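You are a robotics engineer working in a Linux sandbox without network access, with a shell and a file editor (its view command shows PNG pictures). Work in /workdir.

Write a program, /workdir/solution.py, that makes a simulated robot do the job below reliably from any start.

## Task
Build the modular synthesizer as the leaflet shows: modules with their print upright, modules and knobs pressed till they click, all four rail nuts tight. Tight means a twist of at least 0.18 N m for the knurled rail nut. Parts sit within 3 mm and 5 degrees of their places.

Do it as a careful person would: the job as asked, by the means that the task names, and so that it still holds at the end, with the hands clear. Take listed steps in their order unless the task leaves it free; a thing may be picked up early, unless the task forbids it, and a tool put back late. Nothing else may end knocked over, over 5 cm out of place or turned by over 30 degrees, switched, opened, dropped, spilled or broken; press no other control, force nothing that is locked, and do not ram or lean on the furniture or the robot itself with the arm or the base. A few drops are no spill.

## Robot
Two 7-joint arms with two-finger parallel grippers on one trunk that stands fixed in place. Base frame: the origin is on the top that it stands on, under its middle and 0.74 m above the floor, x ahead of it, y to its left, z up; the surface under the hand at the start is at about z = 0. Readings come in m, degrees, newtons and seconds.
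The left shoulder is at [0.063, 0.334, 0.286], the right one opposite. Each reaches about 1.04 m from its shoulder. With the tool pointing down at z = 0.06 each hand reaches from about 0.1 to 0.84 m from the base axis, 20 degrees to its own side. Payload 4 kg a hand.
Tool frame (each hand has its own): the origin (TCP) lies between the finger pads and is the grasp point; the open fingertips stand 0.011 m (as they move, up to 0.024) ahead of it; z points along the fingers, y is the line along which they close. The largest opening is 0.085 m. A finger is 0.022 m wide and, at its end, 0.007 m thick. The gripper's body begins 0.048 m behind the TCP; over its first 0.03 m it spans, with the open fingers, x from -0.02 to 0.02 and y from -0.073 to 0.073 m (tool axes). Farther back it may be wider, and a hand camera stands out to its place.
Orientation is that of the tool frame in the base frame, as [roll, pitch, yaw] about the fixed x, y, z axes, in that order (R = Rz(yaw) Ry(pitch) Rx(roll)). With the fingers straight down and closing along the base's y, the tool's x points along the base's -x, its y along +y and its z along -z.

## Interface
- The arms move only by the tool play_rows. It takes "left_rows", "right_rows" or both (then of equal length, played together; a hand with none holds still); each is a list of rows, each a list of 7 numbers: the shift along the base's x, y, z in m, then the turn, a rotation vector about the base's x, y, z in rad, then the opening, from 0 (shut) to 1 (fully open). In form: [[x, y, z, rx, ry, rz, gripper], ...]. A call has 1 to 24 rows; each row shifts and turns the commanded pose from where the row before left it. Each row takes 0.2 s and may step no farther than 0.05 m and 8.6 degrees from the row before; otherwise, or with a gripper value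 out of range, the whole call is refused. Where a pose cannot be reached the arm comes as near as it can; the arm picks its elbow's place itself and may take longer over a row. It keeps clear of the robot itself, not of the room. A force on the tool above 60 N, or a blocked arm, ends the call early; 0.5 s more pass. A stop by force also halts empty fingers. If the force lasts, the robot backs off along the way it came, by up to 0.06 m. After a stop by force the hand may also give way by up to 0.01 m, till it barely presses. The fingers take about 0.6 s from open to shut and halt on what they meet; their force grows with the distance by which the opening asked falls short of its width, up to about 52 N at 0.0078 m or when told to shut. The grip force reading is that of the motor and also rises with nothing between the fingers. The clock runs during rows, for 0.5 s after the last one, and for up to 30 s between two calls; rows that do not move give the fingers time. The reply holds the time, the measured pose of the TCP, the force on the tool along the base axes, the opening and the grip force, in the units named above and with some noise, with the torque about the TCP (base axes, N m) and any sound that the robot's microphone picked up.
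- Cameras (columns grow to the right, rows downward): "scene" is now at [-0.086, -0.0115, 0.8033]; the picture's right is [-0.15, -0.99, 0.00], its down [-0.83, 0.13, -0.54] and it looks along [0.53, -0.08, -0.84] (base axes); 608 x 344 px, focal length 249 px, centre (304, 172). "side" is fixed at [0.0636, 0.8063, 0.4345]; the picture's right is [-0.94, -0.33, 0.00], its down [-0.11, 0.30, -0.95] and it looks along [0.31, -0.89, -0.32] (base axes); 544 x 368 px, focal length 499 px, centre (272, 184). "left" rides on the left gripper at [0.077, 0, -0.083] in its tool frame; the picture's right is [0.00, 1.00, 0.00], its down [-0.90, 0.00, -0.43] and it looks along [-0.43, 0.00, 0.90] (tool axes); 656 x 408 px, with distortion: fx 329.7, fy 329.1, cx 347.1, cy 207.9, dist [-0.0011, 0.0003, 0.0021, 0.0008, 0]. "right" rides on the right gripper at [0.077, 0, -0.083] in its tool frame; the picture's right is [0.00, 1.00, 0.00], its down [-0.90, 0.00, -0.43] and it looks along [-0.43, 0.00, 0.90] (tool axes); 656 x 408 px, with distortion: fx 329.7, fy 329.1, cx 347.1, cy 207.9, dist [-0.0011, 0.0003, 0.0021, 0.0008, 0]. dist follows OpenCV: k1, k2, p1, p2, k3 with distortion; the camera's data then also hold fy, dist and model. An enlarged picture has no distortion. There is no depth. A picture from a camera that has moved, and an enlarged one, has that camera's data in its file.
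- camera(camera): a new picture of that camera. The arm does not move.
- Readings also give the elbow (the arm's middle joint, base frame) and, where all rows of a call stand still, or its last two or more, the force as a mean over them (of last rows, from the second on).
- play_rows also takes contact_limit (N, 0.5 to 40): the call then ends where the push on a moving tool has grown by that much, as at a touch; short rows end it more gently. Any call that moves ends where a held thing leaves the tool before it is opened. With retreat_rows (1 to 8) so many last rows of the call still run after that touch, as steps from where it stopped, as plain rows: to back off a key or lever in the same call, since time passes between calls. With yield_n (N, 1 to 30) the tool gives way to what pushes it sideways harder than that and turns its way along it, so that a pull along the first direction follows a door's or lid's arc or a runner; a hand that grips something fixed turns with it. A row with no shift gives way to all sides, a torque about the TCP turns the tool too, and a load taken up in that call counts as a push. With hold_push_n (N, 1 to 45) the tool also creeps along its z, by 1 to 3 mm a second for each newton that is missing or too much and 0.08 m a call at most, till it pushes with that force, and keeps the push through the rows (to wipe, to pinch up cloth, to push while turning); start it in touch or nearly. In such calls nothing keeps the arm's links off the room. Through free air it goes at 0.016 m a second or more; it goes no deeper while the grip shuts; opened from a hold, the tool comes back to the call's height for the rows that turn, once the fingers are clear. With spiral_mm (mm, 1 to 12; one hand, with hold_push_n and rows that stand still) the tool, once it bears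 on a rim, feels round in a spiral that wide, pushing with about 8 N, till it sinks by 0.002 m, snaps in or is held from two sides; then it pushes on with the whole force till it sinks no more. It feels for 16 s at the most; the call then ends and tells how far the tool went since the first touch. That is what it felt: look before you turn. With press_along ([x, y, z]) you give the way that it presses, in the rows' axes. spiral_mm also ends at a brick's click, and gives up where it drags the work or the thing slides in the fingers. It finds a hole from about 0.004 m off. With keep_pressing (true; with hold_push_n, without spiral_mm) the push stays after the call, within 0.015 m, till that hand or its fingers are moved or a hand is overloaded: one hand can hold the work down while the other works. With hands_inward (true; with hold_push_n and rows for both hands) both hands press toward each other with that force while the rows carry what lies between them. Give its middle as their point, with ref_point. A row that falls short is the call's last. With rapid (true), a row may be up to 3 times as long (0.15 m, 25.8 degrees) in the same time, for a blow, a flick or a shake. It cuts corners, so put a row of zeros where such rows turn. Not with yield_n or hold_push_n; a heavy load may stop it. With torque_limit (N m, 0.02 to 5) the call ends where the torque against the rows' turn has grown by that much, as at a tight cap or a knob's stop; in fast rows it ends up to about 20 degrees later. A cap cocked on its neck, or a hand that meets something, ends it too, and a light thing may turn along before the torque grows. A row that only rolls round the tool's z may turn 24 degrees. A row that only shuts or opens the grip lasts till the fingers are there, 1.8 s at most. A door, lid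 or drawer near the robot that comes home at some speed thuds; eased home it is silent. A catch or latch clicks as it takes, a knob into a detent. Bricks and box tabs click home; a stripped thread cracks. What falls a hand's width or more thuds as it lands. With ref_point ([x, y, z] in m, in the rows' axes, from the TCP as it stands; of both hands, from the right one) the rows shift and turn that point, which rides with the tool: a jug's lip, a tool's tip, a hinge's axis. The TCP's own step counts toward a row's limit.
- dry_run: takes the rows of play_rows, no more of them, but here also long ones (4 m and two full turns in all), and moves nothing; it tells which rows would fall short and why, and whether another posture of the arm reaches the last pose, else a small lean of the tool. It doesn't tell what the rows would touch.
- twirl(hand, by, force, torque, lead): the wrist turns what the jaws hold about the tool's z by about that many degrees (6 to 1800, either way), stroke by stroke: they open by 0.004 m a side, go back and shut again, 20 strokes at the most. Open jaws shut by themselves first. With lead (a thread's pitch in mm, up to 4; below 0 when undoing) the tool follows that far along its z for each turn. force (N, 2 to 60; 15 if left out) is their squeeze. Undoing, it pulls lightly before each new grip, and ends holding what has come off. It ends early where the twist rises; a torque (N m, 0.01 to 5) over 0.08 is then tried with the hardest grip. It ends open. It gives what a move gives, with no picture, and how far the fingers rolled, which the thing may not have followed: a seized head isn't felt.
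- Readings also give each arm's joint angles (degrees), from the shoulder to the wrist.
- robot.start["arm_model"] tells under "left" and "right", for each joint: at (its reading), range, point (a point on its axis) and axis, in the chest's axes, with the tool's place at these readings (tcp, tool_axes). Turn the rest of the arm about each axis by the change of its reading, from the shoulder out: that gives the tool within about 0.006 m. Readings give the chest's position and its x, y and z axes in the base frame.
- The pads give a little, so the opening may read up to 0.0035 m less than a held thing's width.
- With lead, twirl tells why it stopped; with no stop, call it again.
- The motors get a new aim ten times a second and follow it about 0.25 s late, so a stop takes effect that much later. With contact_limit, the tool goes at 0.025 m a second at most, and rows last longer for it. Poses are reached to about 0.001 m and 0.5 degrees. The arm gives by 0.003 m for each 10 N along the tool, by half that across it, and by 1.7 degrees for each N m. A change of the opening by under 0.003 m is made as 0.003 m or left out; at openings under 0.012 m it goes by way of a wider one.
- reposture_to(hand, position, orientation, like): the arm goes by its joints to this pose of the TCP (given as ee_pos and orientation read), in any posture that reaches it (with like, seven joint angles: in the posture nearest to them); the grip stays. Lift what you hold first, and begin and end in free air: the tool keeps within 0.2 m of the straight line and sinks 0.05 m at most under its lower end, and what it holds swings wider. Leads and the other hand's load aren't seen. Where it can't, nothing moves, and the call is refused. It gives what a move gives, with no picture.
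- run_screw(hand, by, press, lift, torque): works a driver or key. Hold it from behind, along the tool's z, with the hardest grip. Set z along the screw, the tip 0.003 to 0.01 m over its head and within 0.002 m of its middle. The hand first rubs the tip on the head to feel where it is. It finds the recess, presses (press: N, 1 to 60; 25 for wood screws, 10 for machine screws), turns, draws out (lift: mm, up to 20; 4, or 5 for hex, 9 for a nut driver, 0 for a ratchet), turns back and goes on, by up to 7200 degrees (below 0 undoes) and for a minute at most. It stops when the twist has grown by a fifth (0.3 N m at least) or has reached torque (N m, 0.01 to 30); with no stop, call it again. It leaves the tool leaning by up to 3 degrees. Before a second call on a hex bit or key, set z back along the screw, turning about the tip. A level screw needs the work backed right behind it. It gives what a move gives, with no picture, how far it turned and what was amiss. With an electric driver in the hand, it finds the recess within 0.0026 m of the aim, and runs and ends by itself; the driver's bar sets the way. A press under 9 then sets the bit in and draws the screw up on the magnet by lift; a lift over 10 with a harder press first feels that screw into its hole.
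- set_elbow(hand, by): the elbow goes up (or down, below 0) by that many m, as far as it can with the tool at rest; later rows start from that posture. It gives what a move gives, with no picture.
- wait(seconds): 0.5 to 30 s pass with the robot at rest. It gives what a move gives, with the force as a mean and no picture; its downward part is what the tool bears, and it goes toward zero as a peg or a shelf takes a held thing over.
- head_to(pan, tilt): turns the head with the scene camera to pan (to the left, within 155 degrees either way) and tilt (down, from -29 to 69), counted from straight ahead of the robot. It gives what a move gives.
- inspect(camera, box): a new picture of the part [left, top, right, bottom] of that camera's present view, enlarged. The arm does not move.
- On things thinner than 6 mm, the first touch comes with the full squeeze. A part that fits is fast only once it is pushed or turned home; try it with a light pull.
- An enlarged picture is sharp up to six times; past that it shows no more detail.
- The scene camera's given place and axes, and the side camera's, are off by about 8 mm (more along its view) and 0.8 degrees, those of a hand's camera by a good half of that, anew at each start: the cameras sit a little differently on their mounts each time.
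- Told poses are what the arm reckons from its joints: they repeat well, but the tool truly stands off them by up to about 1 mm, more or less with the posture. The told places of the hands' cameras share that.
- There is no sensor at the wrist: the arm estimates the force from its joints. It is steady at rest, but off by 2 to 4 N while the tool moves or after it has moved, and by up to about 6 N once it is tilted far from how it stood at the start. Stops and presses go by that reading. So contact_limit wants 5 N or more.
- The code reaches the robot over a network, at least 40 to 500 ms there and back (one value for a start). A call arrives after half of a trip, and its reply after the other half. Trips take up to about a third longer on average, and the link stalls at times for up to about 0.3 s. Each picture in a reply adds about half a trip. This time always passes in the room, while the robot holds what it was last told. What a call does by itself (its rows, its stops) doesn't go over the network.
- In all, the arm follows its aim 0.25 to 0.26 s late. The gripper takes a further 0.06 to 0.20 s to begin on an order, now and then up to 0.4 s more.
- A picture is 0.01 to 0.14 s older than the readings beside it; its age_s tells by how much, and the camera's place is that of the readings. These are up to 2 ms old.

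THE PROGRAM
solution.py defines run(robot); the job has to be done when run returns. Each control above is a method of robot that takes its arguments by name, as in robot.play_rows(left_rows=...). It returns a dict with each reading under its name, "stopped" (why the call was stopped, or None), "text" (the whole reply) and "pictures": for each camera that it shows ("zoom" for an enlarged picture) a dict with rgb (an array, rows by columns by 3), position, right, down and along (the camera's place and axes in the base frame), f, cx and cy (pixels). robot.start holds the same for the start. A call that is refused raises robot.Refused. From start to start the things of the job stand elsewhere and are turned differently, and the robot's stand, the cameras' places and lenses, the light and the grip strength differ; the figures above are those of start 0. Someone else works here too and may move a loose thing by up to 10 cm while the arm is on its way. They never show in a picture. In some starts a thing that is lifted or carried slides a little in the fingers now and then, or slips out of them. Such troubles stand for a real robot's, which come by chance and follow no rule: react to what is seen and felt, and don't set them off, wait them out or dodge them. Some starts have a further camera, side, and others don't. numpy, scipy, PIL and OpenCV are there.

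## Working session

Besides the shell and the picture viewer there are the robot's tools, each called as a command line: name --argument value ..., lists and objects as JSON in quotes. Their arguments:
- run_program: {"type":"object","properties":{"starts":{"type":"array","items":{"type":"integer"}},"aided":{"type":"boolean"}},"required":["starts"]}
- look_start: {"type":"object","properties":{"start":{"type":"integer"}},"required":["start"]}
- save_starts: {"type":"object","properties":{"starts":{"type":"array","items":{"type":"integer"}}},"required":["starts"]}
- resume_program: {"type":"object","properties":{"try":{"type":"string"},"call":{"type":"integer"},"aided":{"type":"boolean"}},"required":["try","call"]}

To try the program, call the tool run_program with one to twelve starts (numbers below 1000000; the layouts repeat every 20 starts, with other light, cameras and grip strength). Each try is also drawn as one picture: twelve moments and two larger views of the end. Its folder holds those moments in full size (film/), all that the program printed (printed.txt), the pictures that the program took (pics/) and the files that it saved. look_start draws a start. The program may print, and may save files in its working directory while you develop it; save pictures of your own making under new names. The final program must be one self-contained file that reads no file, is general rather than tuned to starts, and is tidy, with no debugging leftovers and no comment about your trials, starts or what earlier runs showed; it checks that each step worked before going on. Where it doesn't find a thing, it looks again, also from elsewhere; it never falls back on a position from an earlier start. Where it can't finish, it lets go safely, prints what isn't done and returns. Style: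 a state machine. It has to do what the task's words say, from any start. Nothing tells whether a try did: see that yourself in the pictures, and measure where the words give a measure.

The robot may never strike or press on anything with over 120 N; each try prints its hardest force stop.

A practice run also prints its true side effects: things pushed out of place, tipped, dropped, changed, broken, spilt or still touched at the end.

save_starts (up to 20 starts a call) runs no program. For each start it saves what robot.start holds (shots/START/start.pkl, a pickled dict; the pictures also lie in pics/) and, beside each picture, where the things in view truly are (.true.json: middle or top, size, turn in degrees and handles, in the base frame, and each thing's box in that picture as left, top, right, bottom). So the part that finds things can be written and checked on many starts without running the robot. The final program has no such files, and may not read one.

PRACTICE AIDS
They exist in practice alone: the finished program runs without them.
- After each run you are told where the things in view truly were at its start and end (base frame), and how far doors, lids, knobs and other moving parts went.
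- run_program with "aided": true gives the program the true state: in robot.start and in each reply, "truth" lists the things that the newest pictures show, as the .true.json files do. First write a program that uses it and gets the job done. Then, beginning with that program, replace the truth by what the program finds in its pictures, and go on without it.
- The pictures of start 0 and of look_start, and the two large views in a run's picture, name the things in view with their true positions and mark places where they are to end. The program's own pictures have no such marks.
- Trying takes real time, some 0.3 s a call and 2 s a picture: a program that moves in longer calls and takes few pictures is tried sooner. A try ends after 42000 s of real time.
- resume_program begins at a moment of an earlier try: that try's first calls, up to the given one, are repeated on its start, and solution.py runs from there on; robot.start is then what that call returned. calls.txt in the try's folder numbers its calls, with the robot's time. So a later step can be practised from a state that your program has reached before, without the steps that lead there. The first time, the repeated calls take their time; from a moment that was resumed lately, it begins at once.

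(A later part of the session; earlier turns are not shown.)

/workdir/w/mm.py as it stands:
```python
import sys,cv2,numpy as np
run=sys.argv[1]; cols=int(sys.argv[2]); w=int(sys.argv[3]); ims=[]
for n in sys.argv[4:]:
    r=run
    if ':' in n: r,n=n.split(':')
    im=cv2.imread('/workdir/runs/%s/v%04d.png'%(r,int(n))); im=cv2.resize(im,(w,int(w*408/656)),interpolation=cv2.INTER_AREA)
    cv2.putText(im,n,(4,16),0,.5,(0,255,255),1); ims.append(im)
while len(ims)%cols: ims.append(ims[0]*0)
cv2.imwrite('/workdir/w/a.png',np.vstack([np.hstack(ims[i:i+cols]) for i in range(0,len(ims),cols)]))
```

View /workdir/w/a.png

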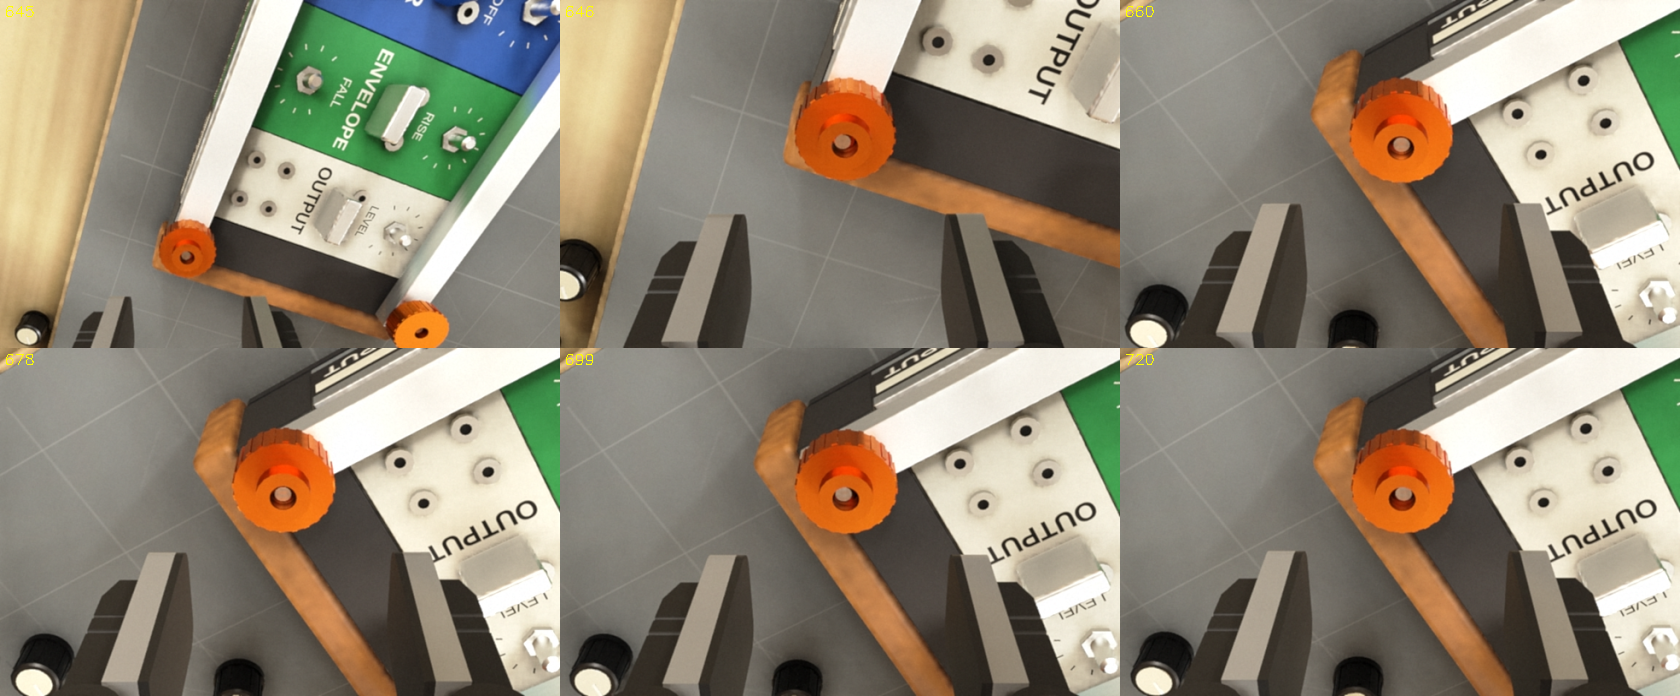

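```bash
cd /workdir && cat src/c_parts.py
```

```text
# ---------------------------------------------------------------- the parts
# Each part's frame lies in the middle of its underside. For the case, the modules and the rails x runs
# along the row of modules; y points to the top of the print, and on a knob it is the pointer's way.

MAT_TOP = 0.011
CASE_RAIL_TOP, DECK, STUD_TOP = 0.0445, 0.0465, 0.070
STUD_X, STUD_Y = 0.141, 0.0606
PANEL_TOP, PANEL_HALF, HANDLE_TOP, SHAFT_LENGTH, KNOB_GAP = 0.028, 0.0642, 0.048, 0.013, 0.0014
GOLD, WOOD = np.array([0.7, 0.4, -0.6]), np.array([0.8, 0.0, -0.8])
GREY, METAL = (0.42, 0.42, 0.43), (0.85, 0.85, 0.85)
SLOT_EDGES = (np.cumsum([0, 12, 8, 11, 10, 9]) - 25) * 0.00508
SLOTS = (SLOT_EDGES[:-1] + SLOT_EDGES[1:]) / 2


class Hold:
    """A way to pinch a part at one of its points: `grip` is the tool's pose in the part's frame.

    The fingers close along `closing` and lean about it; the point lies `depth` behind their tips and
    `across` from their middle. Only a straight hold is used to fit a part. A rough hold is given the way
    down; it pays no heed to the part's faces, so the part may swivel, and it is only carried off.
    """

    def __init__(self, point, closing, width, room, depth, lean=0.0, across=0.0, cost=0.0, straight=True, down=None):
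        self.rough, self.lean = down is not None, lean
        ahead = turn(closing, lean) @ (down if self.rough else -Z)
        side = np.cross(closing, ahead)
        self.point, self.width, self.opening, self.cost = np.array(point, float), width, width + room, cost
        self.straight = straight and lean == 0 and not self.rough
        self.grip = frame(np.array([side, closing, ahead]).T,
                          self.point + ahead * (depth - fingertip(width)) - side * across)


class Part:
    """What all parts have in common.

    Of the heights over its place, a part is looked at from `overlook`, is still free at `entry`, and first
    bears between the two of `bearing` when it goes in rightly. As it does, the fingers may close at most
    `most_askew` degrees off the row of modules.
    """

    symmetry = (0,)
    most_askew = 90
    settles = 0
    lying_height = None
    swing = 0
    play = (0.0001, 0.0002, 0, 0, 0, 0)

    def shape(self, spacing=0.008):
        return np.vstack([block.surface(spacing) for block in self.blocks])

    def is_at(self, pose, goal):
        misses = np.linalg.norm(apply(pose, self.marks)[:, None] - apply(goal, self.marks), axis=-1).min(axis=1)
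        return misses.max() < 0.003 and tilt_of(pose) < 5

    def in_doubt(self, fit):
        """Tells whether a fit from one picture needs a second one."""
        return False

    def rested(self, views, fit, blockers, floors):
        """The fit with the part standing flat on a floor, where it nearly does."""
        rise = min((floor - fit.pose[2, 3] for floor in floors), key=abs)
        if tilt_of(fit.pose) > 3 or abs(rise) > 0.003:
            return fit
        return fit_pose(views, self.edges, shifted(upright(fit.pose), rise * Z), (0.003, 0.003, 0, 0, 0, self.swing),
                        blockers, (0.003, 0.002, 0.001, 0.0006))

    def refine(self, view, pose, blockers=(), reach=0.006):
        """The pose in one more picture, where it is nearly known."""
        pose = search_pose([view], self.edges, pose, reach, self.swing, blockers)
        pivot = frame(None, apply(pose, self.middle))
        return fit_about([view], self.edges, pose, pivot, (0.003, 0.003, 0, 0, 0, self.swing), blockers,
                         (0.002, 0.001, 0.0006))

    def in_hand(self, view, grip, hold):
        """The pose of a held part, or None where it does not show.

        It counts as slid or swung between the pads only where that clearly fits better.
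        """
        pose = view.tool @ inverse(grip)
        pivot = frame(view.tool[:3, :3], apply(pose, hold.point))
        kept = fit_about([view], self.edges, pose, pivot, self.play, (), (0.0015, 0.001, 0.0006))
        slid = fit_about([view], self.edges, pose, pivot, (0.0005, 0.0003, 0.0005, 0, 1, self.play[5]), (),
                         (0.002, 0.0015, 0.001, 0.0006))
        near = max(kept.share, slid.share)
        for x, z, angle in itertools.product((0, -0.005, 0.005), (0, 0.005), (0, -14, 14)) if kept.share < 0.65 else ():
            start = pivot @ frame(turn(Y, angle), (x, 0, z))
            fit = fit_about([view], self.edges, start @ inverse(pivot) @ pose, start, (0.003, 0.0003, 0.003, 0, 6, self.play[5]))
            slid = fit if fit.share > max(slid.share, near + 0.12) else slid
        slide, sight = apply(slid.pose, hold.point) - pivot[:3, 3], unit(pivot[:3, 3] - view.eye)
        clear = (np.linalg.norm(np.cross(slide, sight)) > 0.0008 or abs(slide @ sight) > 0.008
                 or tilt_of(inverse(pose) @ slid.pose) > 3.5)
        if clear and slid.share > max(kept.share + 0.08, 0.5):
            return slid.pose
        return kept.pose if near > 0.3 else None


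class Module(Part):
    """A panel with a handle, jacks and shafts, on a dark body."""

    middle = np.array([0, 0, PANEL_TOP])
    reach, swing, distance = 0.075, 3, 0.27
    overlook, entry, bearing = 0.06, 0.032, (-0.004, 0.019)
    marks = np.array([(0, -0.05, 0), (0, 0.05, 0)])

    def __init__(self, name, slot, colour, shafts):
        self.name, self.slot, self.colour = f"{name} module", slot, colour
        self.half = (SLOT_EDGES[slot + 1] - SLOT_EDGES[slot]) / 2 - 0.0002
        self.shafts = (0.036, -0.036)[:shafts]
        rows = (0.0115,) if shafts == 2 else (0.0115, -0.028, -0.043)
        self.jacks = [(x, y) for x in (-0.01, 0.01) for y in rows]
        self.blocks = [centred_box(self.half - 0.003, 0.05, 0, PANEL_TOP - 0.002),
                       centred_box(self.half, PANEL_HALF, PANEL_TOP - 0.002, PANEL_TOP),
                       centred_box(0.011, 0.00375, PANEL_TOP, HANDLE_TOP)]
        self.blocks += [Drum(0.003, PANEL_TOP, PANEL_TOP + SHAFT_LENGTH, flat(0, y)) for y in self.shafts]

    def edges(self, eye):
        edges = rectangle(-self.half, self.half, -PANEL_HALF, PANEL_HALF, PANEL_TOP, ANY, 0.004)
        for x, y in self.jacks:
            edges += circle(x, y, PANEL_TOP + 0.0015, 0.00145, DARK, 12) + circle(x, y, PANEL_TOP + 0.001, 0.004, ANY, 10)
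        return edges[~self.blocks[2].hides(eye, edges.points)]

    def holds(self, pose, tight=False):
        point = (0, 0, PANEL_TOP + 0.013)
        return [Hold(point, sign * axis, width, 0.014, 0.008 - abs(lean) / 8000, lean, 0, cost, straight=cost == 0)
                for axis, width, cost in ((Y, 0.0075, 0), (X, 0.022, 1.5)) for sign in (1, -1)
                for lean in (0, -10, 10, -20, 20, -30, 30)]

    def likeness(self, rgb):
        tint = np.float32(self.colour) - np.float32(np.mean(self.colour))
        return rgb @ tint / (rgb.max(axis=2) + 0.15) if np.ptp(tint) > 0.2 else rgb.min(axis=2)

    def has_colour(self, view, pose):
        panel = apply(pose, [(x, y, PANEL_TOP) for x in (-0.015, 0.015) for y in (-0.055, -0.02, 0.022, 0.055)])
        seen = view.sees(panel)
        if seen.mean() < 0.6:
            return False
        colour = np.median(view.colours(panel[seen]), axis=0)
        return self is min(MODULES, key=lambda module: angle_between(module.colour, colour))

    def sightings(self, view, centre, radius, floor=MAT_TOP):
        patches = [(-self.half - 0.012, self.half + 0.012, -0.076, 0.076, 0.0),
                   (-self.half, self.half, -PANEL_HALF, PANEL_HALF, 1.0)]
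        found = match_patches(view, self.likeness(view.rgb), patches, floor + PANEL_TOP, centre, radius, 0.004,
                              range(0, 180, 6))
        found = [(score, flat(x, y, floor, yaw)) for score, x, y, yaw in found if score > 0.62]
        return [(score, pose) for score, pose in found if self.has_colour(view, pose)]

    def measure(self, views, guess, blockers, floors):
        fits = []
        for half_turn in (0, 180):
            pose = search_pose(views[:1], self.edges, guess @ flat(0, 0, 0, half_turn), 0.012, 8, blockers, 0.012)
            fits.append(fit_pose(views, self.edges, pose, (0.01, 0.01, 0.01, 15, 15, 6), blockers,
                                 (0.006, 0.004, 0.002, 0.001, 0.0006)))
        return self.rested(views, max(fits, key=lambda fit: fit.share), blockers, floors)


MODULES = [Module("oscillator", 0, (0.78, 0.2, 0.16), 2), Module("wobbler", 1, (0.88, 0.72, 0.16), 1),
           Module("filter", 2, (0.2, 0.36, 0.72), 2), Module("envelope", 3, (0.17, 0.55, 0.27), 2),
           Module("output", 4, (0.88, 0.86, 0.8), 1)]


class Rail(Part):
    """A bright bar with a hole near each end."""

    name = "clamp rail"
    half_length, half_width, height = 0.151, 0.0076, 0.011
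    middle = np.array([0, 0, height])
    reach, swing, distance = 0.155, 1, 0.3
    symmetry, play = (0, 180), (0.0002, 0.0003, 0, 0, 0, 0.1)
    overlook, entry, bearing = 0.039, 0.0275, (-0.004, 0.002)
    marks = np.array([(-STUD_X, 0, 0), (STUD_X, 0, 0)])
    blocks = [centred_box(half_length, half_width, 0, height)]

    def edges(self, eye):
        edges = Edges()
        for side in (-1, 1):
            x, y = side * self.half_length, side * self.half_width
            flank_shows, end_shows = side * eye[1] > self.half_width, side * eye[0] > self.half_length
            edges += line((-x, y, self.height), (x, y, self.height), side * Y, ANY if flank_shows else BRIGHT, 0.005)
            edges += line((x, -y, self.height), (x, y, self.height), side * X, ANY if end_shows else BRIGHT, 0.002)
            edges += circle(side * STUD_X, 0, self.height, 0.00355, ANY, 24)
        return edges

    def holds(self, pose, tight=False):
        """Best held where one hole lies under the camera; in a tight spot also by its top's edges and near its ends."""
        spans = (0.024, 0.074) + (0.05, 0.1, 0.125) * tight
        pinches = ((0.011, 0.0035, 0), (0.007, 0.0015, 3)) + ((0.005, -0.0005, 6), (0.004, -0.002, 9)) * tight
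        holds = []
        for span, end, sign, (room, depth, cost) in itertools.product(spans, (-1, 1), (1, -1), pinches):
            hold = Hold((end * span, 0, self.height / 2), sign * Y, 2 * self.half_width, room, depth, cost=cost)
            hold.straight = span == 0.074 and depth > 0 and hold.point @ hold.grip[:3, 0] > 0
            hold.cost += 0 if hold.straight else 10 * span + 300 * max(0.0, span - 0.074)
            holds.append(hold)
        return holds

    def sightings(self, view, centre, radius, floor=MAT_TOP):
        patches = [(-0.163, 0.163, -0.019, 0.019, 0.0),
                   (-self.half_length, self.half_length, -self.half_width, self.half_width, 1.0)]
        found = match_patches(view, view.rgb.min(axis=2), patches, floor + self.height, centre, radius, 0.004,
                              range(0, 180, 2), 4)
        return [(score, flat(x, y, floor, yaw)) for score, x, y, yaw in found if score > 0.65]

    def measure(self, views, guess, blockers, floors):
        """Tries the rail flat on each floor; only two pictures tell whether one end is raised."""
        middle = apply(guess, self.middle)
        sight = (middle - views[0].eye) / (middle - views[0].eye)[2]
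        slopes = (0,) if len(views) == 1 else (0, -3, 3, -7, 7, -12, 12)
        fits = []
        for floor, slope, along in itertools.product(floors, slopes, (0, -0.025, 0.025)):
            rotation = turn(Z, yaw_of(guess)) @ turn(Y, slope)
            top = floor + self.height + self.half_length * abs(rotation[2, 0])
            pose = frame(rotation, middle + sight * (top - middle[2]) - rotation @ (self.middle + along * X))
            pose = search_pose(views, self.edges, pose, 0.014, 3, blockers)
            slack = (0.005, 0.005, 0.005, 0.5, 3, 3) if slope else (0.005, 0.005, 0, 0, 0, 3)
            fit = fit_pose(views, self.edges, pose, slack, blockers, (0.004, 0.002, 0.001, 0.0006))
            fits.append((fit.share + 0.04 * (slope == 0), fit))
            if fit.share > 0.95:
                break
        return max(fits, key=lambda entry: entry[0])[1]

    def in_doubt(self, fit):
        return fit.share < 0.85


def directions(count):
    """Unit vectors spread evenly over the sphere, straight up among them."""
    z = np.linspace(1, -1, count)
    around = np.arange(count) * np.pi * (3 - np.sqrt(5))
    return np.stack([np.sqrt(1 - z * z) * np.cos(around), np.sqrt(1 - z * z) * np.sin(around), z], axis=1)


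def about_axis(axis):
    """A rotation whose z is that axis; its x is level."""
    x = unit(np.cross(axis, Z)) if np.hypot(*axis[:2]) > 1e-6 else X
    return np.array([x, np.cross(axis, x), axis]).T


class RoundPart(Part):
    """A small turned part, made of drums (radius, bottom, top), with circles on its end faces."""

    reach, distance = 0.018, 0.22
    marks = np.zeros((1, 3))
    symmetry = tuple(range(0, 360, 10))

    def __init__(self, drums, faces, tint):
        self.drums, self.faces, self.tint = drums, faces, tint
        self.blocks = [Drum(*drum) for drum in drums]
        self.height = drums[-1][2]
        self.middle = np.array([0, 0, self.height / 2])

    def edges(self, eye):
        edges = Edges()
        for radius, bottom, top in self.drums:
            if np.hypot(*eye[:2]) > radius:
                for side in (-1, 1):
                    outward = turn(Z, heading(eye) + side * np.degrees(np.arccos(radius / np.hypot(*eye[:2]))))[:, 0]
                    edges += line(radius * outward + bottom * Z, radius * outward + top * Z, outward, self.tint, 0.0015)
            for z, facing in ((bottom, -1), (top, 1)):
                rim = circle(0, 0, z, radius, self.tint, 32)
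                near = np.sum((eye - rim.points) * rim.outward, axis=1) > 0
                rim.outward = rim.outward + facing * Z
                edges += rim[~near if (eye[2] - z) * facing > 0 else near]
        sight = edges.points[:, None] + unit(eye - edges.points)[:, None] * np.linspace(-0.024, 0.024, 25)[:, None]
        edges = edges[np.all([block.distance(sight).min(axis=1) > -0.0003 for block in self.blocks], axis=0)]
        for radius, z, facing, tint, count in self.faces:
            if unit(eye - z * Z)[2] * facing > 0.15:
                edges += circle(0, 0, z, radius, tint, count)
        return edges

    def holds(self, pose, tight=False):
        """Pinches across the part's axis; in a tight spot also shallow and rough ones, and near the fingers' edge."""
        point, stands = self.pinch_height * Z, abs(pose[2, 2]) > np.cos(np.radians(4))
        level = pose[:3, :3].T @ unit(np.cross(pose[:3, 2], Z))
        closings = circle(0, 0, 0, 1, ANY, 36).points if stands else (level, -level)
        offsets = (0,) if stands and not tight else (0, -0.003, 0.003, -0.006, 0.006)
        depths = (self.pinch_depth, 0.005, 0.0035) + ((0.0015, -0.0007) if tight and stands else ())
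        holds = []
        for closing, lean in itertools.product(closings, range(-180, 180, 12 if stands else 6)):
            ahead = pose[:3, :3] @ turn(closing, lean) @ -Z
< truncated lines 282-316 >
...ce whose shape and edges are most like what the pictures show."""
        cell, size, margin = 0.001, 41, 24
        ticks = np.arange(-16, 17) * cell
        sight = (middle - views[0].eye) / (middle - views[0].eye)[2]
        middle = middle + sight * (height - middle[2])
        square = np.stack(np.meshgrid(ticks, ticks, 0), axis=-1).reshape(-1, 3)
        places = np.vstack([middle + sight * rise + square for rise in rises])
        crops = []
        for view in views:
            origin, zoom = view.project(middle), 1 / (cell * view.scale(middle))
            steps = np.arange(-(size // 2) - margin, size // 2 + margin + 1) / zoom
            pixels = origin + np.stack(np.meshgrid(steps, steps), axis=-1)
            crop = view.sample(pixels, cv2.GaussianBlur(self.likeness(view.rgb), (0, 0), 0.5 / zoom))
            index = np.clip(np.rint((view.project(places) - origin) * zoom).astype(int) + margin, 0, 2 * margin)
            crops.append((view, origin, zoom, crop, sharp_edges(view, pixels, 0.8 / zoom, 12), index))
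        ranked = []
        for axis in axes:
            pose = frame(about_axis(axis), middle - axis * self.height / 2)
            scores = np.mean([(cv2.matchTemplate(crop, self.outline(view, pose, origin, zoom, size), cv2.TM_CCOEFF_NORMED)
                               + 2 * self.edge_scores(view, pose, origin, zoom, maps, size))[index[:, 1], index[:, 0]]
                              for view, origin, zoom, crop, maps, index in crops], axis=0) / 2
            ranked.append((scores.max(), shifted(pose, places[np.argmax(scores)] - middle)))
        best = []
        for score, pose in sorted(ranked, key=lambda entry: -entry[0]):
            if len(best) < count and all(angle_between(pose[:3, 2], other[:3, 2]) > 20 for _, other in best):
                best.append((score, pose))
        return best

    def in_doubt(self, fit):
        return tilt_of(fit.pose) > 3

    def measure(self, views, guess, blockers, floors):
        """Tries the part standing and lying on each floor, and leaning anyhow. Hidden edges count as missing."""
        middle = apply(guess, self.middle)
        rises = sorted(np.arange(-6, 7) * 0.002, key=abs)
        ways = [((middle[2], rises, directions(200), 6), (0.003, 0.003, 0.003, 12, 12, 0), 0.0)]
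        for floor in floors:
            ways.append(((floor + self.height / 2, [0], [Z], 1), (0.002, 0.002, 0.001, 1.5, 1.5, 0), 0.15))
            ways.append(((floor + self.lying_height, [0], circle(0, 0, 0, 1, ANY, 48).points, 8),
                         (0.002, 0.001, 0.002, 2, 8, 0), 0.08))
        fits = []
        for search, slack, favour in ways:
            for score, pose in self.guesses(views, middle, *search):
                fit = fit_pose(views, self.edges, pose, slack, (), (0.003, 0.002, 0.001, 0.0006))
                fits.append((fit.share + score + favour, fit))
        return self.rested(views, max(fits, key=lambda entry: entry[0])[1], (), floors)


def spots(view, feature, z, centre, radius, inner, outer, least):
    """Places at height z where a feature is greater in a small disc than in nearly all of a ring round it."""
    cell = 0.001
    steps = np.arange(-int(radius / cell), int(radius / cell) + 1) * cell
    x, y = np.meshgrid(steps + centre[0], steps + centre[1])
    grid = np.stack([x, y, 0 * x + z], axis=-1)
    blur = max(0.5 * cell * view.scale((*centre, z)), 0.3)
    image = view.sample(view.project(grid), cv2.GaussianBlur(feature, (0, 0), blur))
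    u, v = np.meshgrid(*[np.arange(-int(outer[1] / cell), int(outer[1] / cell) + 1) * cell] * 2)
    distance, sector = np.hypot(u, v), np.floor(np.arctan2(v, u) / (np.pi / 4)) % 8
    masks = [distance <= inner] + [(distance >= outer[0]) & (distance <= outer[1]) & (sector == k) for k in range(8)]
    disc, *ring = [cv2.filter2D(image, -1, np.float32(mask / mask.sum())) for mask in masks]
    scores = ndimage.uniform_filter(disc - np.sort(ring, axis=0)[-2], 3)
    peaks = (scores == ndimage.maximum_filter(scores, 21)) & (scores > least)
    return [(float(score), place) for score, place in zip(scores[peaks], grid[peaks])
            if view.sees(place + circle(0, 0, 0, outer[0], ANY, 8).points).all()]


class Nut(RoundPart):
    """An orange knurled wheel on a collar."""

    name = "rail nut"
    most_askew, settles, lying_height = 21, 18, 0.0127
    overlook, entry, bearing = 0.033, 0.016, (0.002, 0.0088)
    width, pinch_height, pinch_depth = 0.0256, 0.01, 0.007

    def __init__(self):
        super().__init__([(0.0066, 0, 0.0047), (0.01265, 0.0047, 0.015)],
                         [(0.0032, 0.015, 1, DARK, 20), (0.0032, 0, -1, DARK, 12), (0.0066, 0, -1, ANY, 20)],
                         np.array([0.3, -0.3, -0.9]))

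    def edges(self, eye):
        edges = super().edges(eye)
        edges.tint[edges.points[:, 2] > self.height - 1e-6] = ANY
        return edges

    @staticmethod
    def likeness(rgb):
        red, green, blue = np.moveaxis(rgb, 2, 0)
        measures = ((red - 2 * blue) / (red + 0.03) - 0.15) / 0.4, (0.8 - green / (red + 0.01)) / 0.1, \
            ((green - blue) / (red + 0.03) - 0.08) / 0.1
        return np.prod(np.clip(measures, 0, 1), axis=0)

    def sightings(self, view, centre, radius, floor=MAT_TOP):
        found = spots(view, self.likeness(view.rgb), floor + 0.009, centre, radius, 0.008, (0.02, 0.024), 0.45)
        return [(score, flat(*(place - self.middle))) for score, place in found]


class Knob(RoundPart):
    """A black ribbed knob with a cream cap, on which a pale line is the pointer."""

    name = "knob"
    most_askew, settles, lying_height = 7, 27, 0.0095
    overlook, entry, bearing = 0.032, 0.015, (-0.003, 0.005)
    width, pinch_height, pinch_depth = 0.0194, 0.0115, 0.007
    cap = 0.0069

    def __init__(self):
        super().__init__([(0.01045, 0, 0.003), (0.0097, 0.003, 0.0147), (0.00905, 0.0147, 0.0163)],
                         [(self.cap, 0.017, 1, BRIGHT, 36), (0.0031, 0, -1, DARK, 16)], DARK)
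        self.height, self.middle = 0.017, np.array([0, 0, 0.0085])

    @staticmethod
    def likeness(rgb):
        return -np.log(np.maximum(rgb[..., 0] - 0.5 * rgb[..., 2], 0) + 0.06)

    def shades(self, view, pose):
        shades = super().shades(view, pose)
        if (view.eye - apply(pose, self.height * Z)) @ pose[:3, 2] > 0:
            shades.append((self.cap, self.height, self.height, 0.4 - 0.9 * max(pose[2, 2], 0)))
        return shades

    def sightings(self, view, centre, radius, floor=MAT_TOP):
        light = np.log(view.rgb.max(axis=2) + 0.04)
        size = int(0.05 * view.scale((*centre, floor))) | 1
        around = cv2.medianBlur(np.uint8(view.rgb.max(axis=2) * 255), min(size, 151)).astype(np.float32) / 255
        dark = np.clip((np.log(around + 0.04) - light - 0.3) / 0.5, 0, 1)
        caps = spots(view, light, floor + 0.014, centre, radius, 0.0045, (0.0076, 0.0096), 0.5)
        blots = spots(view, dark, floor + 0.006, centre, radius, 0.011, (0.017, 0.021), 0.2)
        found = [(0.85 * score, flat(*(place - self.middle))) for score, place in blots if score > 0.45]
        for score, place in caps:
            blot = max([0] + [s for s, p in blots if np.hypot(*(p - place)[:2]) < 0.014])
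            found.append((0.45 + 0.2 * score + 0.5 * blot, flat(*(place - self.height * Z))))
        return found

    def pointer(self, view, pose):
        """By how much the pointer stands off the pose's y, or None where the picture does not show it.

        It is a strip that is bluer than the cap on both its sides, or else lighter or darker.
        """
        ring = circle(0, 0, 0, 1, ANY, 180)
        lines = np.linspace(0.0022, 0.006, 16)[:, None, None] * ring.along + self.height * Z
        if unit(view.eye - pose[:3, 3]) @ pose[:3, 2] < 0.5 or not view.sees(apply(pose, lines[-1])).all():
            return None
        left, middle, right = (np.log(np.mean([view.colours(apply(pose, lines + (aside + k * 0.0002) * ring.outward))
                                               for k in (-1, 0, 1)], axis=(0, 1)) + 0.02) for aside in (-0.0012, 0, 0.0012))
        profile = sum(np.maximum(np.minimum((middle - left) @ tint, (middle - right) @ tint), 0)
                      for tint in ((-1, 0, 1), (0, 0, 0.5), (0, 0, -0.5)))
        profile = ndimage.gaussian_filter1d(profile, 1.5, mode="wrap")
        best = int(np.argmax(profile))
        if profile[best] < max(0.012, 2.5 * np.roll(profile, -best)[15:-15].max()):
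            return None
        near = np.arange(-8, 9)
        weights = np.maximum(profile[(best + near) % len(profile)] - profile[best] / 3, 0)
        return wrap(2 * (best + near @ weights / weights.sum()))


RAIL, NUT, KNOB = Rail(), Nut(), Knob()


class Place:
    """Where a part belongs, in the case's frame, and how far it has got there."""

    def __init__(self, part, pose, label):
        self.part, self.pose, self.label = part, pose, label
        self.filled = self.fast = False
        self.turns = 0.0


class Case:
    """The case with the parts that are fitted so far. Its places are listed in the leaflet's order."""

    half_length, half_width = 0.166, 0.072

    def __init__(self):
        self.pose = np.eye(4)
        seat = DECK - PANEL_TOP
        self.places = [Place(module, flat(SLOTS[module.slot], 0, seat), module.name) for module in MODULES]
        sides = ((-1, "lower"), (1, "upper"))
        self.places += [Place(RAIL, flat(0, side * STUD_Y, DECK), f"{name} rail") for side, name in sides]
        self.places += [Place(NUT, flat(end * STUD_X, side * STUD_Y, DECK + RAIL.height), f"{name} {hand} rail nut")
                        for side, name in sides for end, hand in ((-1, "left"), (1, "right"))]
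        self.places += [Place(KNOB, flat(SLOTS[module.slot], y, DECK + KNOB_GAP),
                              f"{'upper' if y > 0 else 'lower'} knob of the {module.name}")
                        for module in MODULES for y in module.shafts]
        self.own_blocks = [centred_box(0.0012, 0.052, 0, 0.0424, x) for x in SLOT_EDGES[1:-1]]
        self.own_edges = Edges()
        for side in (-1, 1):
            self.own_blocks += [centred_box(0.127, 0.0083, 0, CASE_RAIL_TOP, y=side * STUD_Y),
                                centred_box(0.0127, 0.069, 0, DECK, x=side * 0.1398),
                                centred_box(0.0066, self.half_width, 0, 0.0457, x=side * 0.1594)]
            self.own_blocks += [Drum(0.003, DECK, STUD_TOP, flat(side * STUD_X, y)) for y in (-STUD_Y, STUD_Y)]
            inner, outer = sorted((side * 0.0524, side * 0.0691))
            self.own_edges += rectangle(-0.1268, 0.1268, inner, outer, CASE_RAIL_TOP, BRIGHT, 0.005)
            for x, (y, outward) in itertools.product((-0.116, 0.116), ((inner, -Y), (outer, Y))):
                self.own_edges += line((x - 0.011, y, CASE_RAIL_TOP), (x + 0.011, y, CASE_RAIL_TOP), outward, BRIGHT)
            self.own_edges += line((side * 0.1525, -0.055, 0.0457), (side * 0.1525, 0.055, 0.0457), -side * X, WOOD, 0.005)
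            for x in SLOT_EDGES[1:-1] + side * 0.0016:
                self.own_edges += line((x, -0.05, 0.0424), (x, 0.05, 0.0424), side * X, BRIGHT, 0.008)
            for x in SLOTS + side * 0.003:
                self.own_edges += line((x, -0.028, 0.0182), (x, 0.028, 0.0182), side * X, GOLD, 0.008)

    def open_places(self, part=None):
        return [place for place in self.places if not place.filled and part in (None, place.part)]

    def place_of(self, part, pose):
        """The place that a part with that pose is in, and how high over it; a nut may be further up its stud."""
        for place in self.places:
            if place.part is part:
                goal = self.pose @ place.pose
                rise = np.clip(pose[2, 3] - goal[2, 3], 0, 0.008) * (part is NUT)
                apart = np.linalg.norm(apply(pose, part.middle) - apply(goal, part.middle))
                if part.is_at(pose, shifted(goal, rise * Z)) or (place.filled and apart < 0.01):
                    return place, rise
        return None, 0.0

    def fitted_blocks(self):
        return [block.moved(place.pose) for place in self.places if place.filled for block in place.part.blocks]

    def blocks(self):
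        """All of its blocks, in the base frame."""
        body = centred_box(self.half_length, self.half_width, 0, 0.0424)
        return [block.moved(self.pose) for block in [body] + self.own_blocks + self.fitted_blocks()]

    def edges(self, eye):
        edges = self.own_edges
        for place in self.places[:len(MODULES)]:
            if place.filled:
                edges += place.part.edges(apply(inverse(place.pose), eye)).moved(place.pose)
        for block in self.fitted_blocks():
            edges = edges[~block.hides(eye, edges.points)]
        return edges

    def outline(self):
        return apply(self.pose, centred_box(self.half_length, self.half_width, 0.04, 0.05).surface(0.02))

    def shows_fitted(self, view, place, goal):
        """Tells whether a picture shows the part of a place at that pose."""
        others = [block.moved(self.pose @ other.pose) for other in self.places[self.places.index(place) + 1:]
                  if other.filled for block in other.part.blocks]
        fit = fit_pose([view], place.part.edges, goal, (0.001, 0.001, 0, 0, 0, 0.2), others, (0.002, 0.001, 0.0006))
        return fit.share > 0.4 and place.part.is_at(fit.pose, goal)

    def patches(self):
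        """The case from above, as coloured rectangles (x0, x1, y0, y1, colour)."""
        patches = [(-0.174, 0.174, -0.08, 0.08, GREY), (-0.166, 0.166, -0.072, 0.072, (0.7, 0.42, 0.22)),
                   (-0.153, 0.153, -0.072, 0.072, (0.22, 0.21, 0.22)), (-0.127, 0.127, -0.069, 0.069, METAL),
                   (-0.127, 0.127, -0.052, 0.052, (0.08, 0.15, 0.1))]
        patches += [(x - 0.002, x + 0.002, -0.052, 0.052, (0.5, 0.5, 0.5)) for x in SLOT_EDGES[1:-1]]
        for place in self.places:
            x, y = place.pose[:2, 3]
            if place.filled and place.part in MODULES:
                patches.append((x - place.part.half, x + place.part.half, -PANEL_HALF, PANEL_HALF, place.part.colour))
            elif place.filled and place.part is RAIL:
                patches.append((-RAIL.half_length, RAIL.half_length, y - RAIL.half_width, y + RAIL.half_width, METAL))
        return patches

    def spot(self, view, centre, radius, cell=0.004):
        """Its rough pose in a picture, both ways round."""
        found = match_patches(view, view.rgb, self.patches(), MAT_TOP + CASE_RAIL_TOP, centre, radius, cell,
                              range(0, 360, 4), 1)
        return [flat(x, y, MAT_TOP, yaw + half_turn) for _, x, y, yaw in found for half_turn in (0, 180)]

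    def refine(self, view, pose, blockers=(), reach=0.005, swing=0.7):
        pose = search_pose([view], self.edges, pose, reach, swing, blockers)
        return fit_pose([view], self.edges, pose, (0.003, 0.003, 0.001, 0.15, 0.15, 1), blockers)
```

```bash
cd /workdir && cat src/f_plan.py; ls runs/023_start76 | grep '^v02[6-9]' | tr '\n' ' '; python w/mm.py 023_start76 2 800 279 023_start62:603 023_start62:607 023_start62:624
```

```text
# ---------------------------------------------------------------- planning

HOVER, RELEASE = 0.03, 0.007
RESTAGE = 6.0


def lean_of(pose):
    """As in `pointing`."""
    return float(np.degrees(np.arctan2(pose[2, 0], -pose[2, 2])))


def way_up(pose):
    """The way nearest to upright along which the open fingers leave what lies between them."""
    return unit(Z - pose[:3, 1] * pose[2, 1])


Plan = collections.namedtuple("Plan", "hand hold cost direct")


class Planner:
    """Chooses holds, places to set things down, places to look from, and ways between them."""

    def __init__(self, rig, bench):
        self.rig, self.bench = rig, bench

    def ease(self, hand, pose):
        """As the hand's own ease, also a little higher up and clear of the other arm at rest."""
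        other = self.rig.other(hand)
        arm = np.linspace(other.shoulder[:2], other.rest[:2, 3], 6)
        tool = pose[:2, 3] - np.outer((0, 0.15, WRIST_TO_TCP), pose[:2, 2])
        apart = np.linalg.norm(arm[:, None] - tool, axis=-1).min()
        return min(hand.ease(pose), hand.ease(shifted(pose, 0.07 * Z)), (apart - 0.15) / 0.08)

    def strain(self, hand, pose, shape, relief):
        """What a pose of the tool costs in reach and in clearance; infinite where it cannot be taken."""
        points = apply(pose, shape)
        gap = relief.gap(points)
        if gap < 0.0007:
            return np.inf
        ease = self.ease(hand, pose)
        if ease < 0.1:
            return np.inf
        crowding = sum(cost * (relief.gap(points, margin) < 0.0007) for margin, cost in ((1, 5), (2, 2), (4, 0.7)))
        return 4 * (1 - ease) ** 2 + crowding + 0.5 * (gap < 0.002) + abs(lean_of(pose)) / 25

    # fitting and setting down

    def delivery(self, hand, part, symmetry, grip, hold, relief, place=None):
        """The best (cost, place, goal) to which this hand can bring a part that it holds so."""
        case = self.bench.case
        shape = tool_shape(hold.width + RELEASE, hold.width)
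        best = (np.inf, None, None)
        for rank, place in enumerate([place] if place else case.open_places(part)):
            for angle in symmetry:
                goal = case.pose @ place.pose @ flat(0, 0, 0, angle)
                tool = goal @ grip
                askew = abs(wrap(tool_yaw(tool) - yaw_of(case.pose) - 90, 180))
                if askew > part.most_askew:
                    continue
                cost = 0.05 * rank + (askew / 25) ** 2 * (part.reach < 0.05)
                if part is NUT:
                    cost += abs(hand.wrist_turn(tool)) / 180
                if cost < best[0]:
                    best = min(best, (cost + self.strain(hand, tool, shape, relief), place, goal), key=lambda b: b[0])
            if best[0] < 0.05 * rank + 0.8:
                break
        return best

    def fitting_holds(self, thing, relief):
        """Each (cost, hand, hold) with which the thing could be fitted if it stood upright, the best first."""
        holds = [hold for hold in thing.part.holds(np.eye(4)) if hold.straight and hold.cost == 0]
        takers = [(self.delivery(hand, thing.part, thing.symmetry, hold.grip, hold, relief)[0], hand, hold)
                  for hand in self.rig.hands for hold in holds[::6 if len(thing.symmetry) > 2 else 1]]
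        return sorted((taker for taker in takers if taker[0] < np.inf), key=lambda taker: taker[0])

    def postures(self, part, grip, hold, anyhow=False):
        """How a held part can be set on the mat: (cost, lean of the tool, its height, whether the part lies).

        Anyhow, it may also topple, or drop the last bit from between the fingers.
        """
        standing = lean_of(grip)
        options = [(rest / 9, standing - np.sign(standing) * rest, False)
                   for rest in range(0, part.settles + 1, 9) if rest == 0 or abs(standing) > rest + 25]
        if hold.rough:
            options = [(12, hold.lean, True)]
        elif part.lying_height and abs(standing) > 40:
            options.append((12, standing - np.sign(standing) * 90, True))
        if anyhow:
            options = [(0, np.clip(standing, -30, 45), False)]
        postures = []
        for cost, lean, lies in options:
            if -40 <= lean <= 62:
                tool = frame(pointing(0, lean))
                part_depth = -apply(tool @ inverse(grip), part.shape())[:, 2].min()
                drop = max(0.0, 0.0012 - apply(tool, tool_shape(hold.opening, hold.width))[:, 2].min() - part_depth)
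                if drop < 0.004 or anyhow:
                    postures.append((cost + 700 * drop + abs(lean) / 25, lean, MAT_TOP + part_depth + drop, lies))
        return sorted(postures)

    def staging(self, hand, thing, grip, hold, relief, takers, start, anyhow=False):
        """The best (cost, pose of the tool) for setting a held thing down so that the next hold is better."""
        part, case = thing.part, self.bench.case
        shape, body = tool_shape(hold.opening, hold.width), part.shape()
        ticks = [np.arange(-half + 0.03, half - 0.029, 0.02) for half in MAT_HALF]
        spots = apply(self.bench.mat, np.stack(np.meshgrid(*ticks, 0), axis=-1).reshape(-1, 3))
        spots = spots[relief.height(spots, 12) < MAT_TOP + 0.001]
        goal = (case.pose @ case.open_places(part)[0].pose)[:3, 3]
        detours = 2 * np.linalg.norm(spots - start, axis=1) + np.linalg.norm(spots - goal, axis=1)
        if part.reach < 0.05:
            detours += sum(cost * (relief.height(spots, margin) > MAT_TOP + 0.001) for margin, cost in ((18, 1.5), (26, 0.5)))
        best = (np.inf, None)
        postures = self.postures(part, grip, hold, anyhow)
        for (cost, lean, height, lies), index in itertools.product(postures, np.argsort(detours)):
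            if cost + detours[index] >= best[0]:
                continue
            for yaw in range(0, 360, 15):
                tool = frame(pointing(yaw, lean))
                tool[:3, 3] = [*(spots[index] - apply(tool @ inverse(grip), part.middle))[:2], height]
                total = cost + detours[index] + abs(wrap(yaw - tool_yaw(hand.pose))) / 720
                if total >= best[0] or hand.ease(tool) < 0.1:
                    continue
                placed = tool @ inverse(grip)
                outline = apply(placed, body)
                if relief.height(outline, 4).max() > MAT_TOP + 0.001 or relief.height(outline).min() < MAT_TOP - 0.001:
                    continue
                total += self.strain(hand, tool, shape, relief) - abs(lean) / 25
                if total < best[0]:
                    total += self.righting(part, placed, relief) if lies else self.retaking(placed, takers, relief)
                    best = min(best, (total, tool), key=lambda b: b[0])
            if best[0] < cost + detours[index] + 0.4:
                break
        return best

    def retaking(self, pose, takers, relief):
        """How much more than the least it costs to take a part that stands there and to fit it."""
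        best, pose = (np.inf if takers else 0.0), upright(pose)
        for cost, hand, hold in takers:
            if cost - takers[0][0] < best and hand.ease(pose @ hold.grip) > 0.2:
                strain = self.strain(hand, pose @ hold.grip, tool_shape(hold.opening, hold.width), relief)
                best = min(best, cost - takers[0][0] + strain)
        return best

    def righting(self, part, pose, relief):
        """What it costs to take a part that lies there from its top's side, so as to stand it up."""
        closing = pose[:3, :3].T @ unit(np.cross(pose[:3, 2], Z))
        holds = [Hold(part.pinch_height * Z, sign * closing, part.width, 0.009, 0.0035, lean)
                 for sign in (1, -1) for lean in (-68, 68)]
        tool = next(pose @ hold.grip for hold in holds if -30 < lean_of(pose @ hold.grip) < 0)
        return min(self.strain(hand, tool, tool_shape(holds[0].opening, part.width), relief) for hand in self.rig.hands)

    def grasp(self, thing, tight=False, lean=False):
        """Which hand takes a thing, how, and whether it goes straight to the case; None where no hold has room."""
        part, relief = thing.part, self.bench.relief(thing, lean=lean)
        grasps = []
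        for hold in part.holds(thing.pose, tight):
            tool = thing.pose @ hold.grip
            for hand in self.rig.hands:
                if -40 <= lean_of(tool) <= 62 and hand.ease(tool) > 0.1:
                    cost = hold.cost + self.strain(hand, tool, tool_shape(hold.opening, hold.width), relief)
                    cost += 0.6 * (hand is not self.rig.working) + abs(wrap(tool_yaw(tool) - tool_yaw(hand.pose))) / 500
                    cost += 4 * sum(hand is h and angle_between(tool[:3, 0] - tool[:3, 2], p[:3, 0] - p[:3, 2]) < 15
                                    for h, p in thing.tried)
                    grasps += [(cost, hand, hold)] if cost < np.inf else []
        grasps.sort(key=lambda grasp: grasp[0])
        best = Plan(None, None, np.inf, False)
        for cost, hand, hold in grasps:
            if hold.straight and cost < best.cost:
                cost += self.delivery(hand, part, thing.symmetry, hold.grip, hold, relief)[0]
                best = min(best, Plan(hand, hold, cost, True), key=lambda plan: plan.cost)
        if best.cost > RESTAGE:
            takers, tried = self.fitting_holds(thing, relief), collections.Counter()
            more = RESTAGE + min([np.inf] + [taker[0] for taker in takers])
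            bounds = [(cost + more + min([np.inf] + [p[0] for p in self.postures(part, hold.grip, hold)]), cost, hand, hold)
                      for cost, hand, hold in grasps if cost + more < best.cost]
            for bound, cost, hand, hold in sorted(bounds, key=lambda entry: entry[0]):
                if bound < best.cost - 0.5 and tried[hand] < 5:
                    tried[hand] += 1
                    cost += more + self.staging(hand, thing, hold.grip, hold, relief, takers, thing.middle)[0]
                    best = min(best, Plan(hand, hold, cost, False), key=lambda plan: plan.cost)
        return best if best.hand else None

    # looking and moving

    def stations(self, thing, hands):
        """(hand, pose) from which a thing shows well, the best first."""
        part, relief, screen = thing.part, self.bench.relief(), self.bench.relief(without=thing)
        outline = thing.outline()
        outline = outline[outline[:, 2] > np.median(outline[:, 2]) - 0.001]
        options = []
        for hand, yaw, lean in itertools.product(hands, range(0, 360, 30), (0, 15, 30, -12)):
            if part is RAIL:
                yaw = yaw_of(thing.pose) + 90 + (yaw + 60) // 180 * 180 + wrap(yaw, 180) / 6
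            pose = hand.camera_at(thing.middle, part.distance, pointing(yaw, lean), (0.53, 0.36))
            ease = self.ease(hand, pose)
            if ease > 0.1 and relief.gap(apply(pose, tool_shape(FULL_OPENING, FULL_OPENING)), 5) > 0.012:
                eye = (pose @ hand.mount)[:3, 3]
                cost = (2 * (1 - ease) + 8 * screen.hides(eye, outline).mean() + abs(lean - 8) / 40
                        + abs(wrap(yaw - tool_yaw(hand.pose))) / 300 + 0.6 * (hand is not self.rig.working)
                        + 1.5 * np.linalg.norm(pose[:2, 3] - hand.shoulder[:2])
                        + 3 * sum(np.linalg.norm(eye - other) < 0.06 for other in thing.poor_eyes))
                options.append((cost, hand, pose))
        return [option[1:] for option in sorted(options, key=lambda option: option[0])]

    def side_steps(self, hand, pose):
        """Poses for a second picture of a part, a little aside from the first."""
        relief, shape = self.bench.relief(), tool_shape(FULL_OPENING, FULL_OPENING)
        along = unit((pose[:3, 2] + 0.01 * pose[:3, 1]) * [1, 1, 0])
        poses = [shifted(hand.pose, 0.07 * turn(Z, angle) @ along) for angle in (0, 180, 45, -45, 135, -135, 90, -90)]
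        return [aside for aside in poses if self.ease(hand, aside) > 0.1 and relief.gap(apply(aside, shape), 5) > 0.012
                and not relief.hides((aside @ hand.mount)[:3, 3], pose[:3, 3] + 0.03 * Z)]

    def twirling(self, hand, nut):
        """The tool's pose straight over a nut, with the wrist free to turn both ways."""
        grip = Hold(NUT.pinch_height * Z, Y, NUT.width, 0, NUT.pinch_depth).grip
        tools = [flat(*nut[:3, 3], yaw) @ grip for yaw in range(0, 360, 5)]
        return min(tools, key=lambda tool: abs(wrap(tool_yaw(tool) - tool_yaw(hand.pose)))
                   + 3 * max(0.0, abs(hand.wrist_turn(tool)) - 140))

    @staticmethod
    def within_reach(hand, pose):
        """The pose, drawn toward or away from the shoulder till the arm holds it with ease."""
        way = unit((pose[:3, 3] - hand.shoulder) * [1, 1, 0])
        for shift in sorted(np.arange(-0.3, 0.3, 0.01), key=abs):
            if hand.ease(shifted(pose, shift * way)) > 0.3:
                return shifted(pose, shift * way)
        return pose

    @staticmethod
    def arc(hand, start, end, radii):
        """Poses on a curve round the shoulder, with the wrist between two distances from it."""
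        (_, _, spin), = hand.legs([end]) if np.allclose(start, hand.pose) else hand.legs([start, end])[1:]
        wrists = [hand.wrist(start), hand.wrist(end)]
        swing = wrap(heading(wrists[1]) - heading(wrists[0]))
        shares = np.linspace(0, 1, int(max(abs(swing) / 25, abs(spin) / 45)) + 2)
        poses = sweep(start, end, spin, shares)
        for share, pose in zip(shares, poses):
            radius = np.clip(np.interp(share, (0, 1), [np.hypot(*wrist[:2]) for wrist in wrists]), *radii)
            wrist = hand.shoulder + radius * turn(Z, heading(wrists[0]) + share * swing)[:, 0]
            pose[:2, 3] = (wrist + WRIST_TO_TCP * pose[:3, 2])[:2]
        return poses

    def shape(self, hand, load):
        return np.vstack([tool_shape(round(hand.width, 3), round(hand.width, 3)), load])

    @staticmethod
    def bearable(hand, postures, relief):
        """Tells whether an arm can pass through these joint angles, or at least fares no worse than at the first."""
        slack = [hand.chain.slack(joints) for joints in postures]
        elbows = np.array([hand.chain.forward(joints)[1][3] for joints in postures[1::2] + postures[-1:]])
        return min(slack) > min(slack[0] - 1, 2) and relief.gap(elbows, 30) > 0.06

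    def routes(self, hand, end, load, most_twist):
        """Ways to a pose, the best first: low, but clear of any loose part that may have been moved into them."""
        relief, start, shape = self.bench.relief(), hand.pose, self.shape(hand, load)
        options, far = [], np.linalg.norm(end[:2, 3] - start[:2, 3]) > 0.03
        tallest = MAT_TOP + max([0.0] + [thing.part.shape(0.05)[:, 2].max() for thing in self.bench.loose if far])
        for radii in (None, (0.33, 0.6), (0.33, 0.47), (0.42, 0.55), (0.33, 0.36)):
            corners = [start] + (self.arc(hand, start, end, radii) if radii else []) + [end]
            height = max(pose[2, 3] + 0.014 - relief.gap(apply(pose, shape), 5, tallest)
                         for pose in [start] + hand.steps(corners, 0.012))
            if height > 0.42:
                continue
            way = [shifted(pose, Z * max(0.0, height - pose[2, 3])) for pose in corners] + [end]
            way = [pose for pose, last in zip(way, [start] + way) if not np.allclose(pose, last, atol=2e-4)] or [end]
            postures = hand.foresee(hand.steps(way, 0.02))
            twist, climb = abs(postures[-1][2]), max(0.0, height - max(start[2, 3], end[2, 3]))
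            if twist < most_twist and self.bearable(hand, postures, relief):
                options.append((len(hand.steps(way, 0.04)) + 60 * climb + twist / 3, way))
                if twist < 30 and height < 0.2:
                    break
        return [way for _, way in sorted(options, key=lambda option: option[0])]

    def swing(self, hand, end, load):
        """For a move by the joints: the way up from here, and joint angles that end high over a pose; or None.

        The shoulder turns along with the other joints, or else before or after them.
        """
        relief, shape = self.bench.relief(), self.shape(hand, load)
        for clearance in (0.16, 0.24, 0.34):
            high = [shifted(pose, Z * max(0.0, clearance - apply(pose, shape)[:, 2].min())) for pose in (hand.pose, end)]
            way, goal = [high[0], self.within_reach(hand, high[0])], hand.plain_posture(self.within_reach(hand, high[1]))
            risen = hand.foresee(hand.steps(way, 0.02))[-1]
            for stops in ([goal], [np.append(goal[0], risen[1:]), goal], [np.append(risen[0], goal[1:]), goal]):
                postures = [joints for a, b in zip([risen] + stops, stops) for joints in np.linspace(a, b, 16)]
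                gap = min(relief.gap(apply(hand.chain.forward(joints)[0], shape), 12) for joints in postures)
                if gap > 0.035 and self.bearable(hand, postures, relief) and hand.chain.slack(goal) > 2:
                    return way, stops
        return None
v0261.png v0262.png v0266.png v0279.png v0285.png v0286.png v0289.png v0290.png v0293.png v0294.png v0297.png v0298.png 
```

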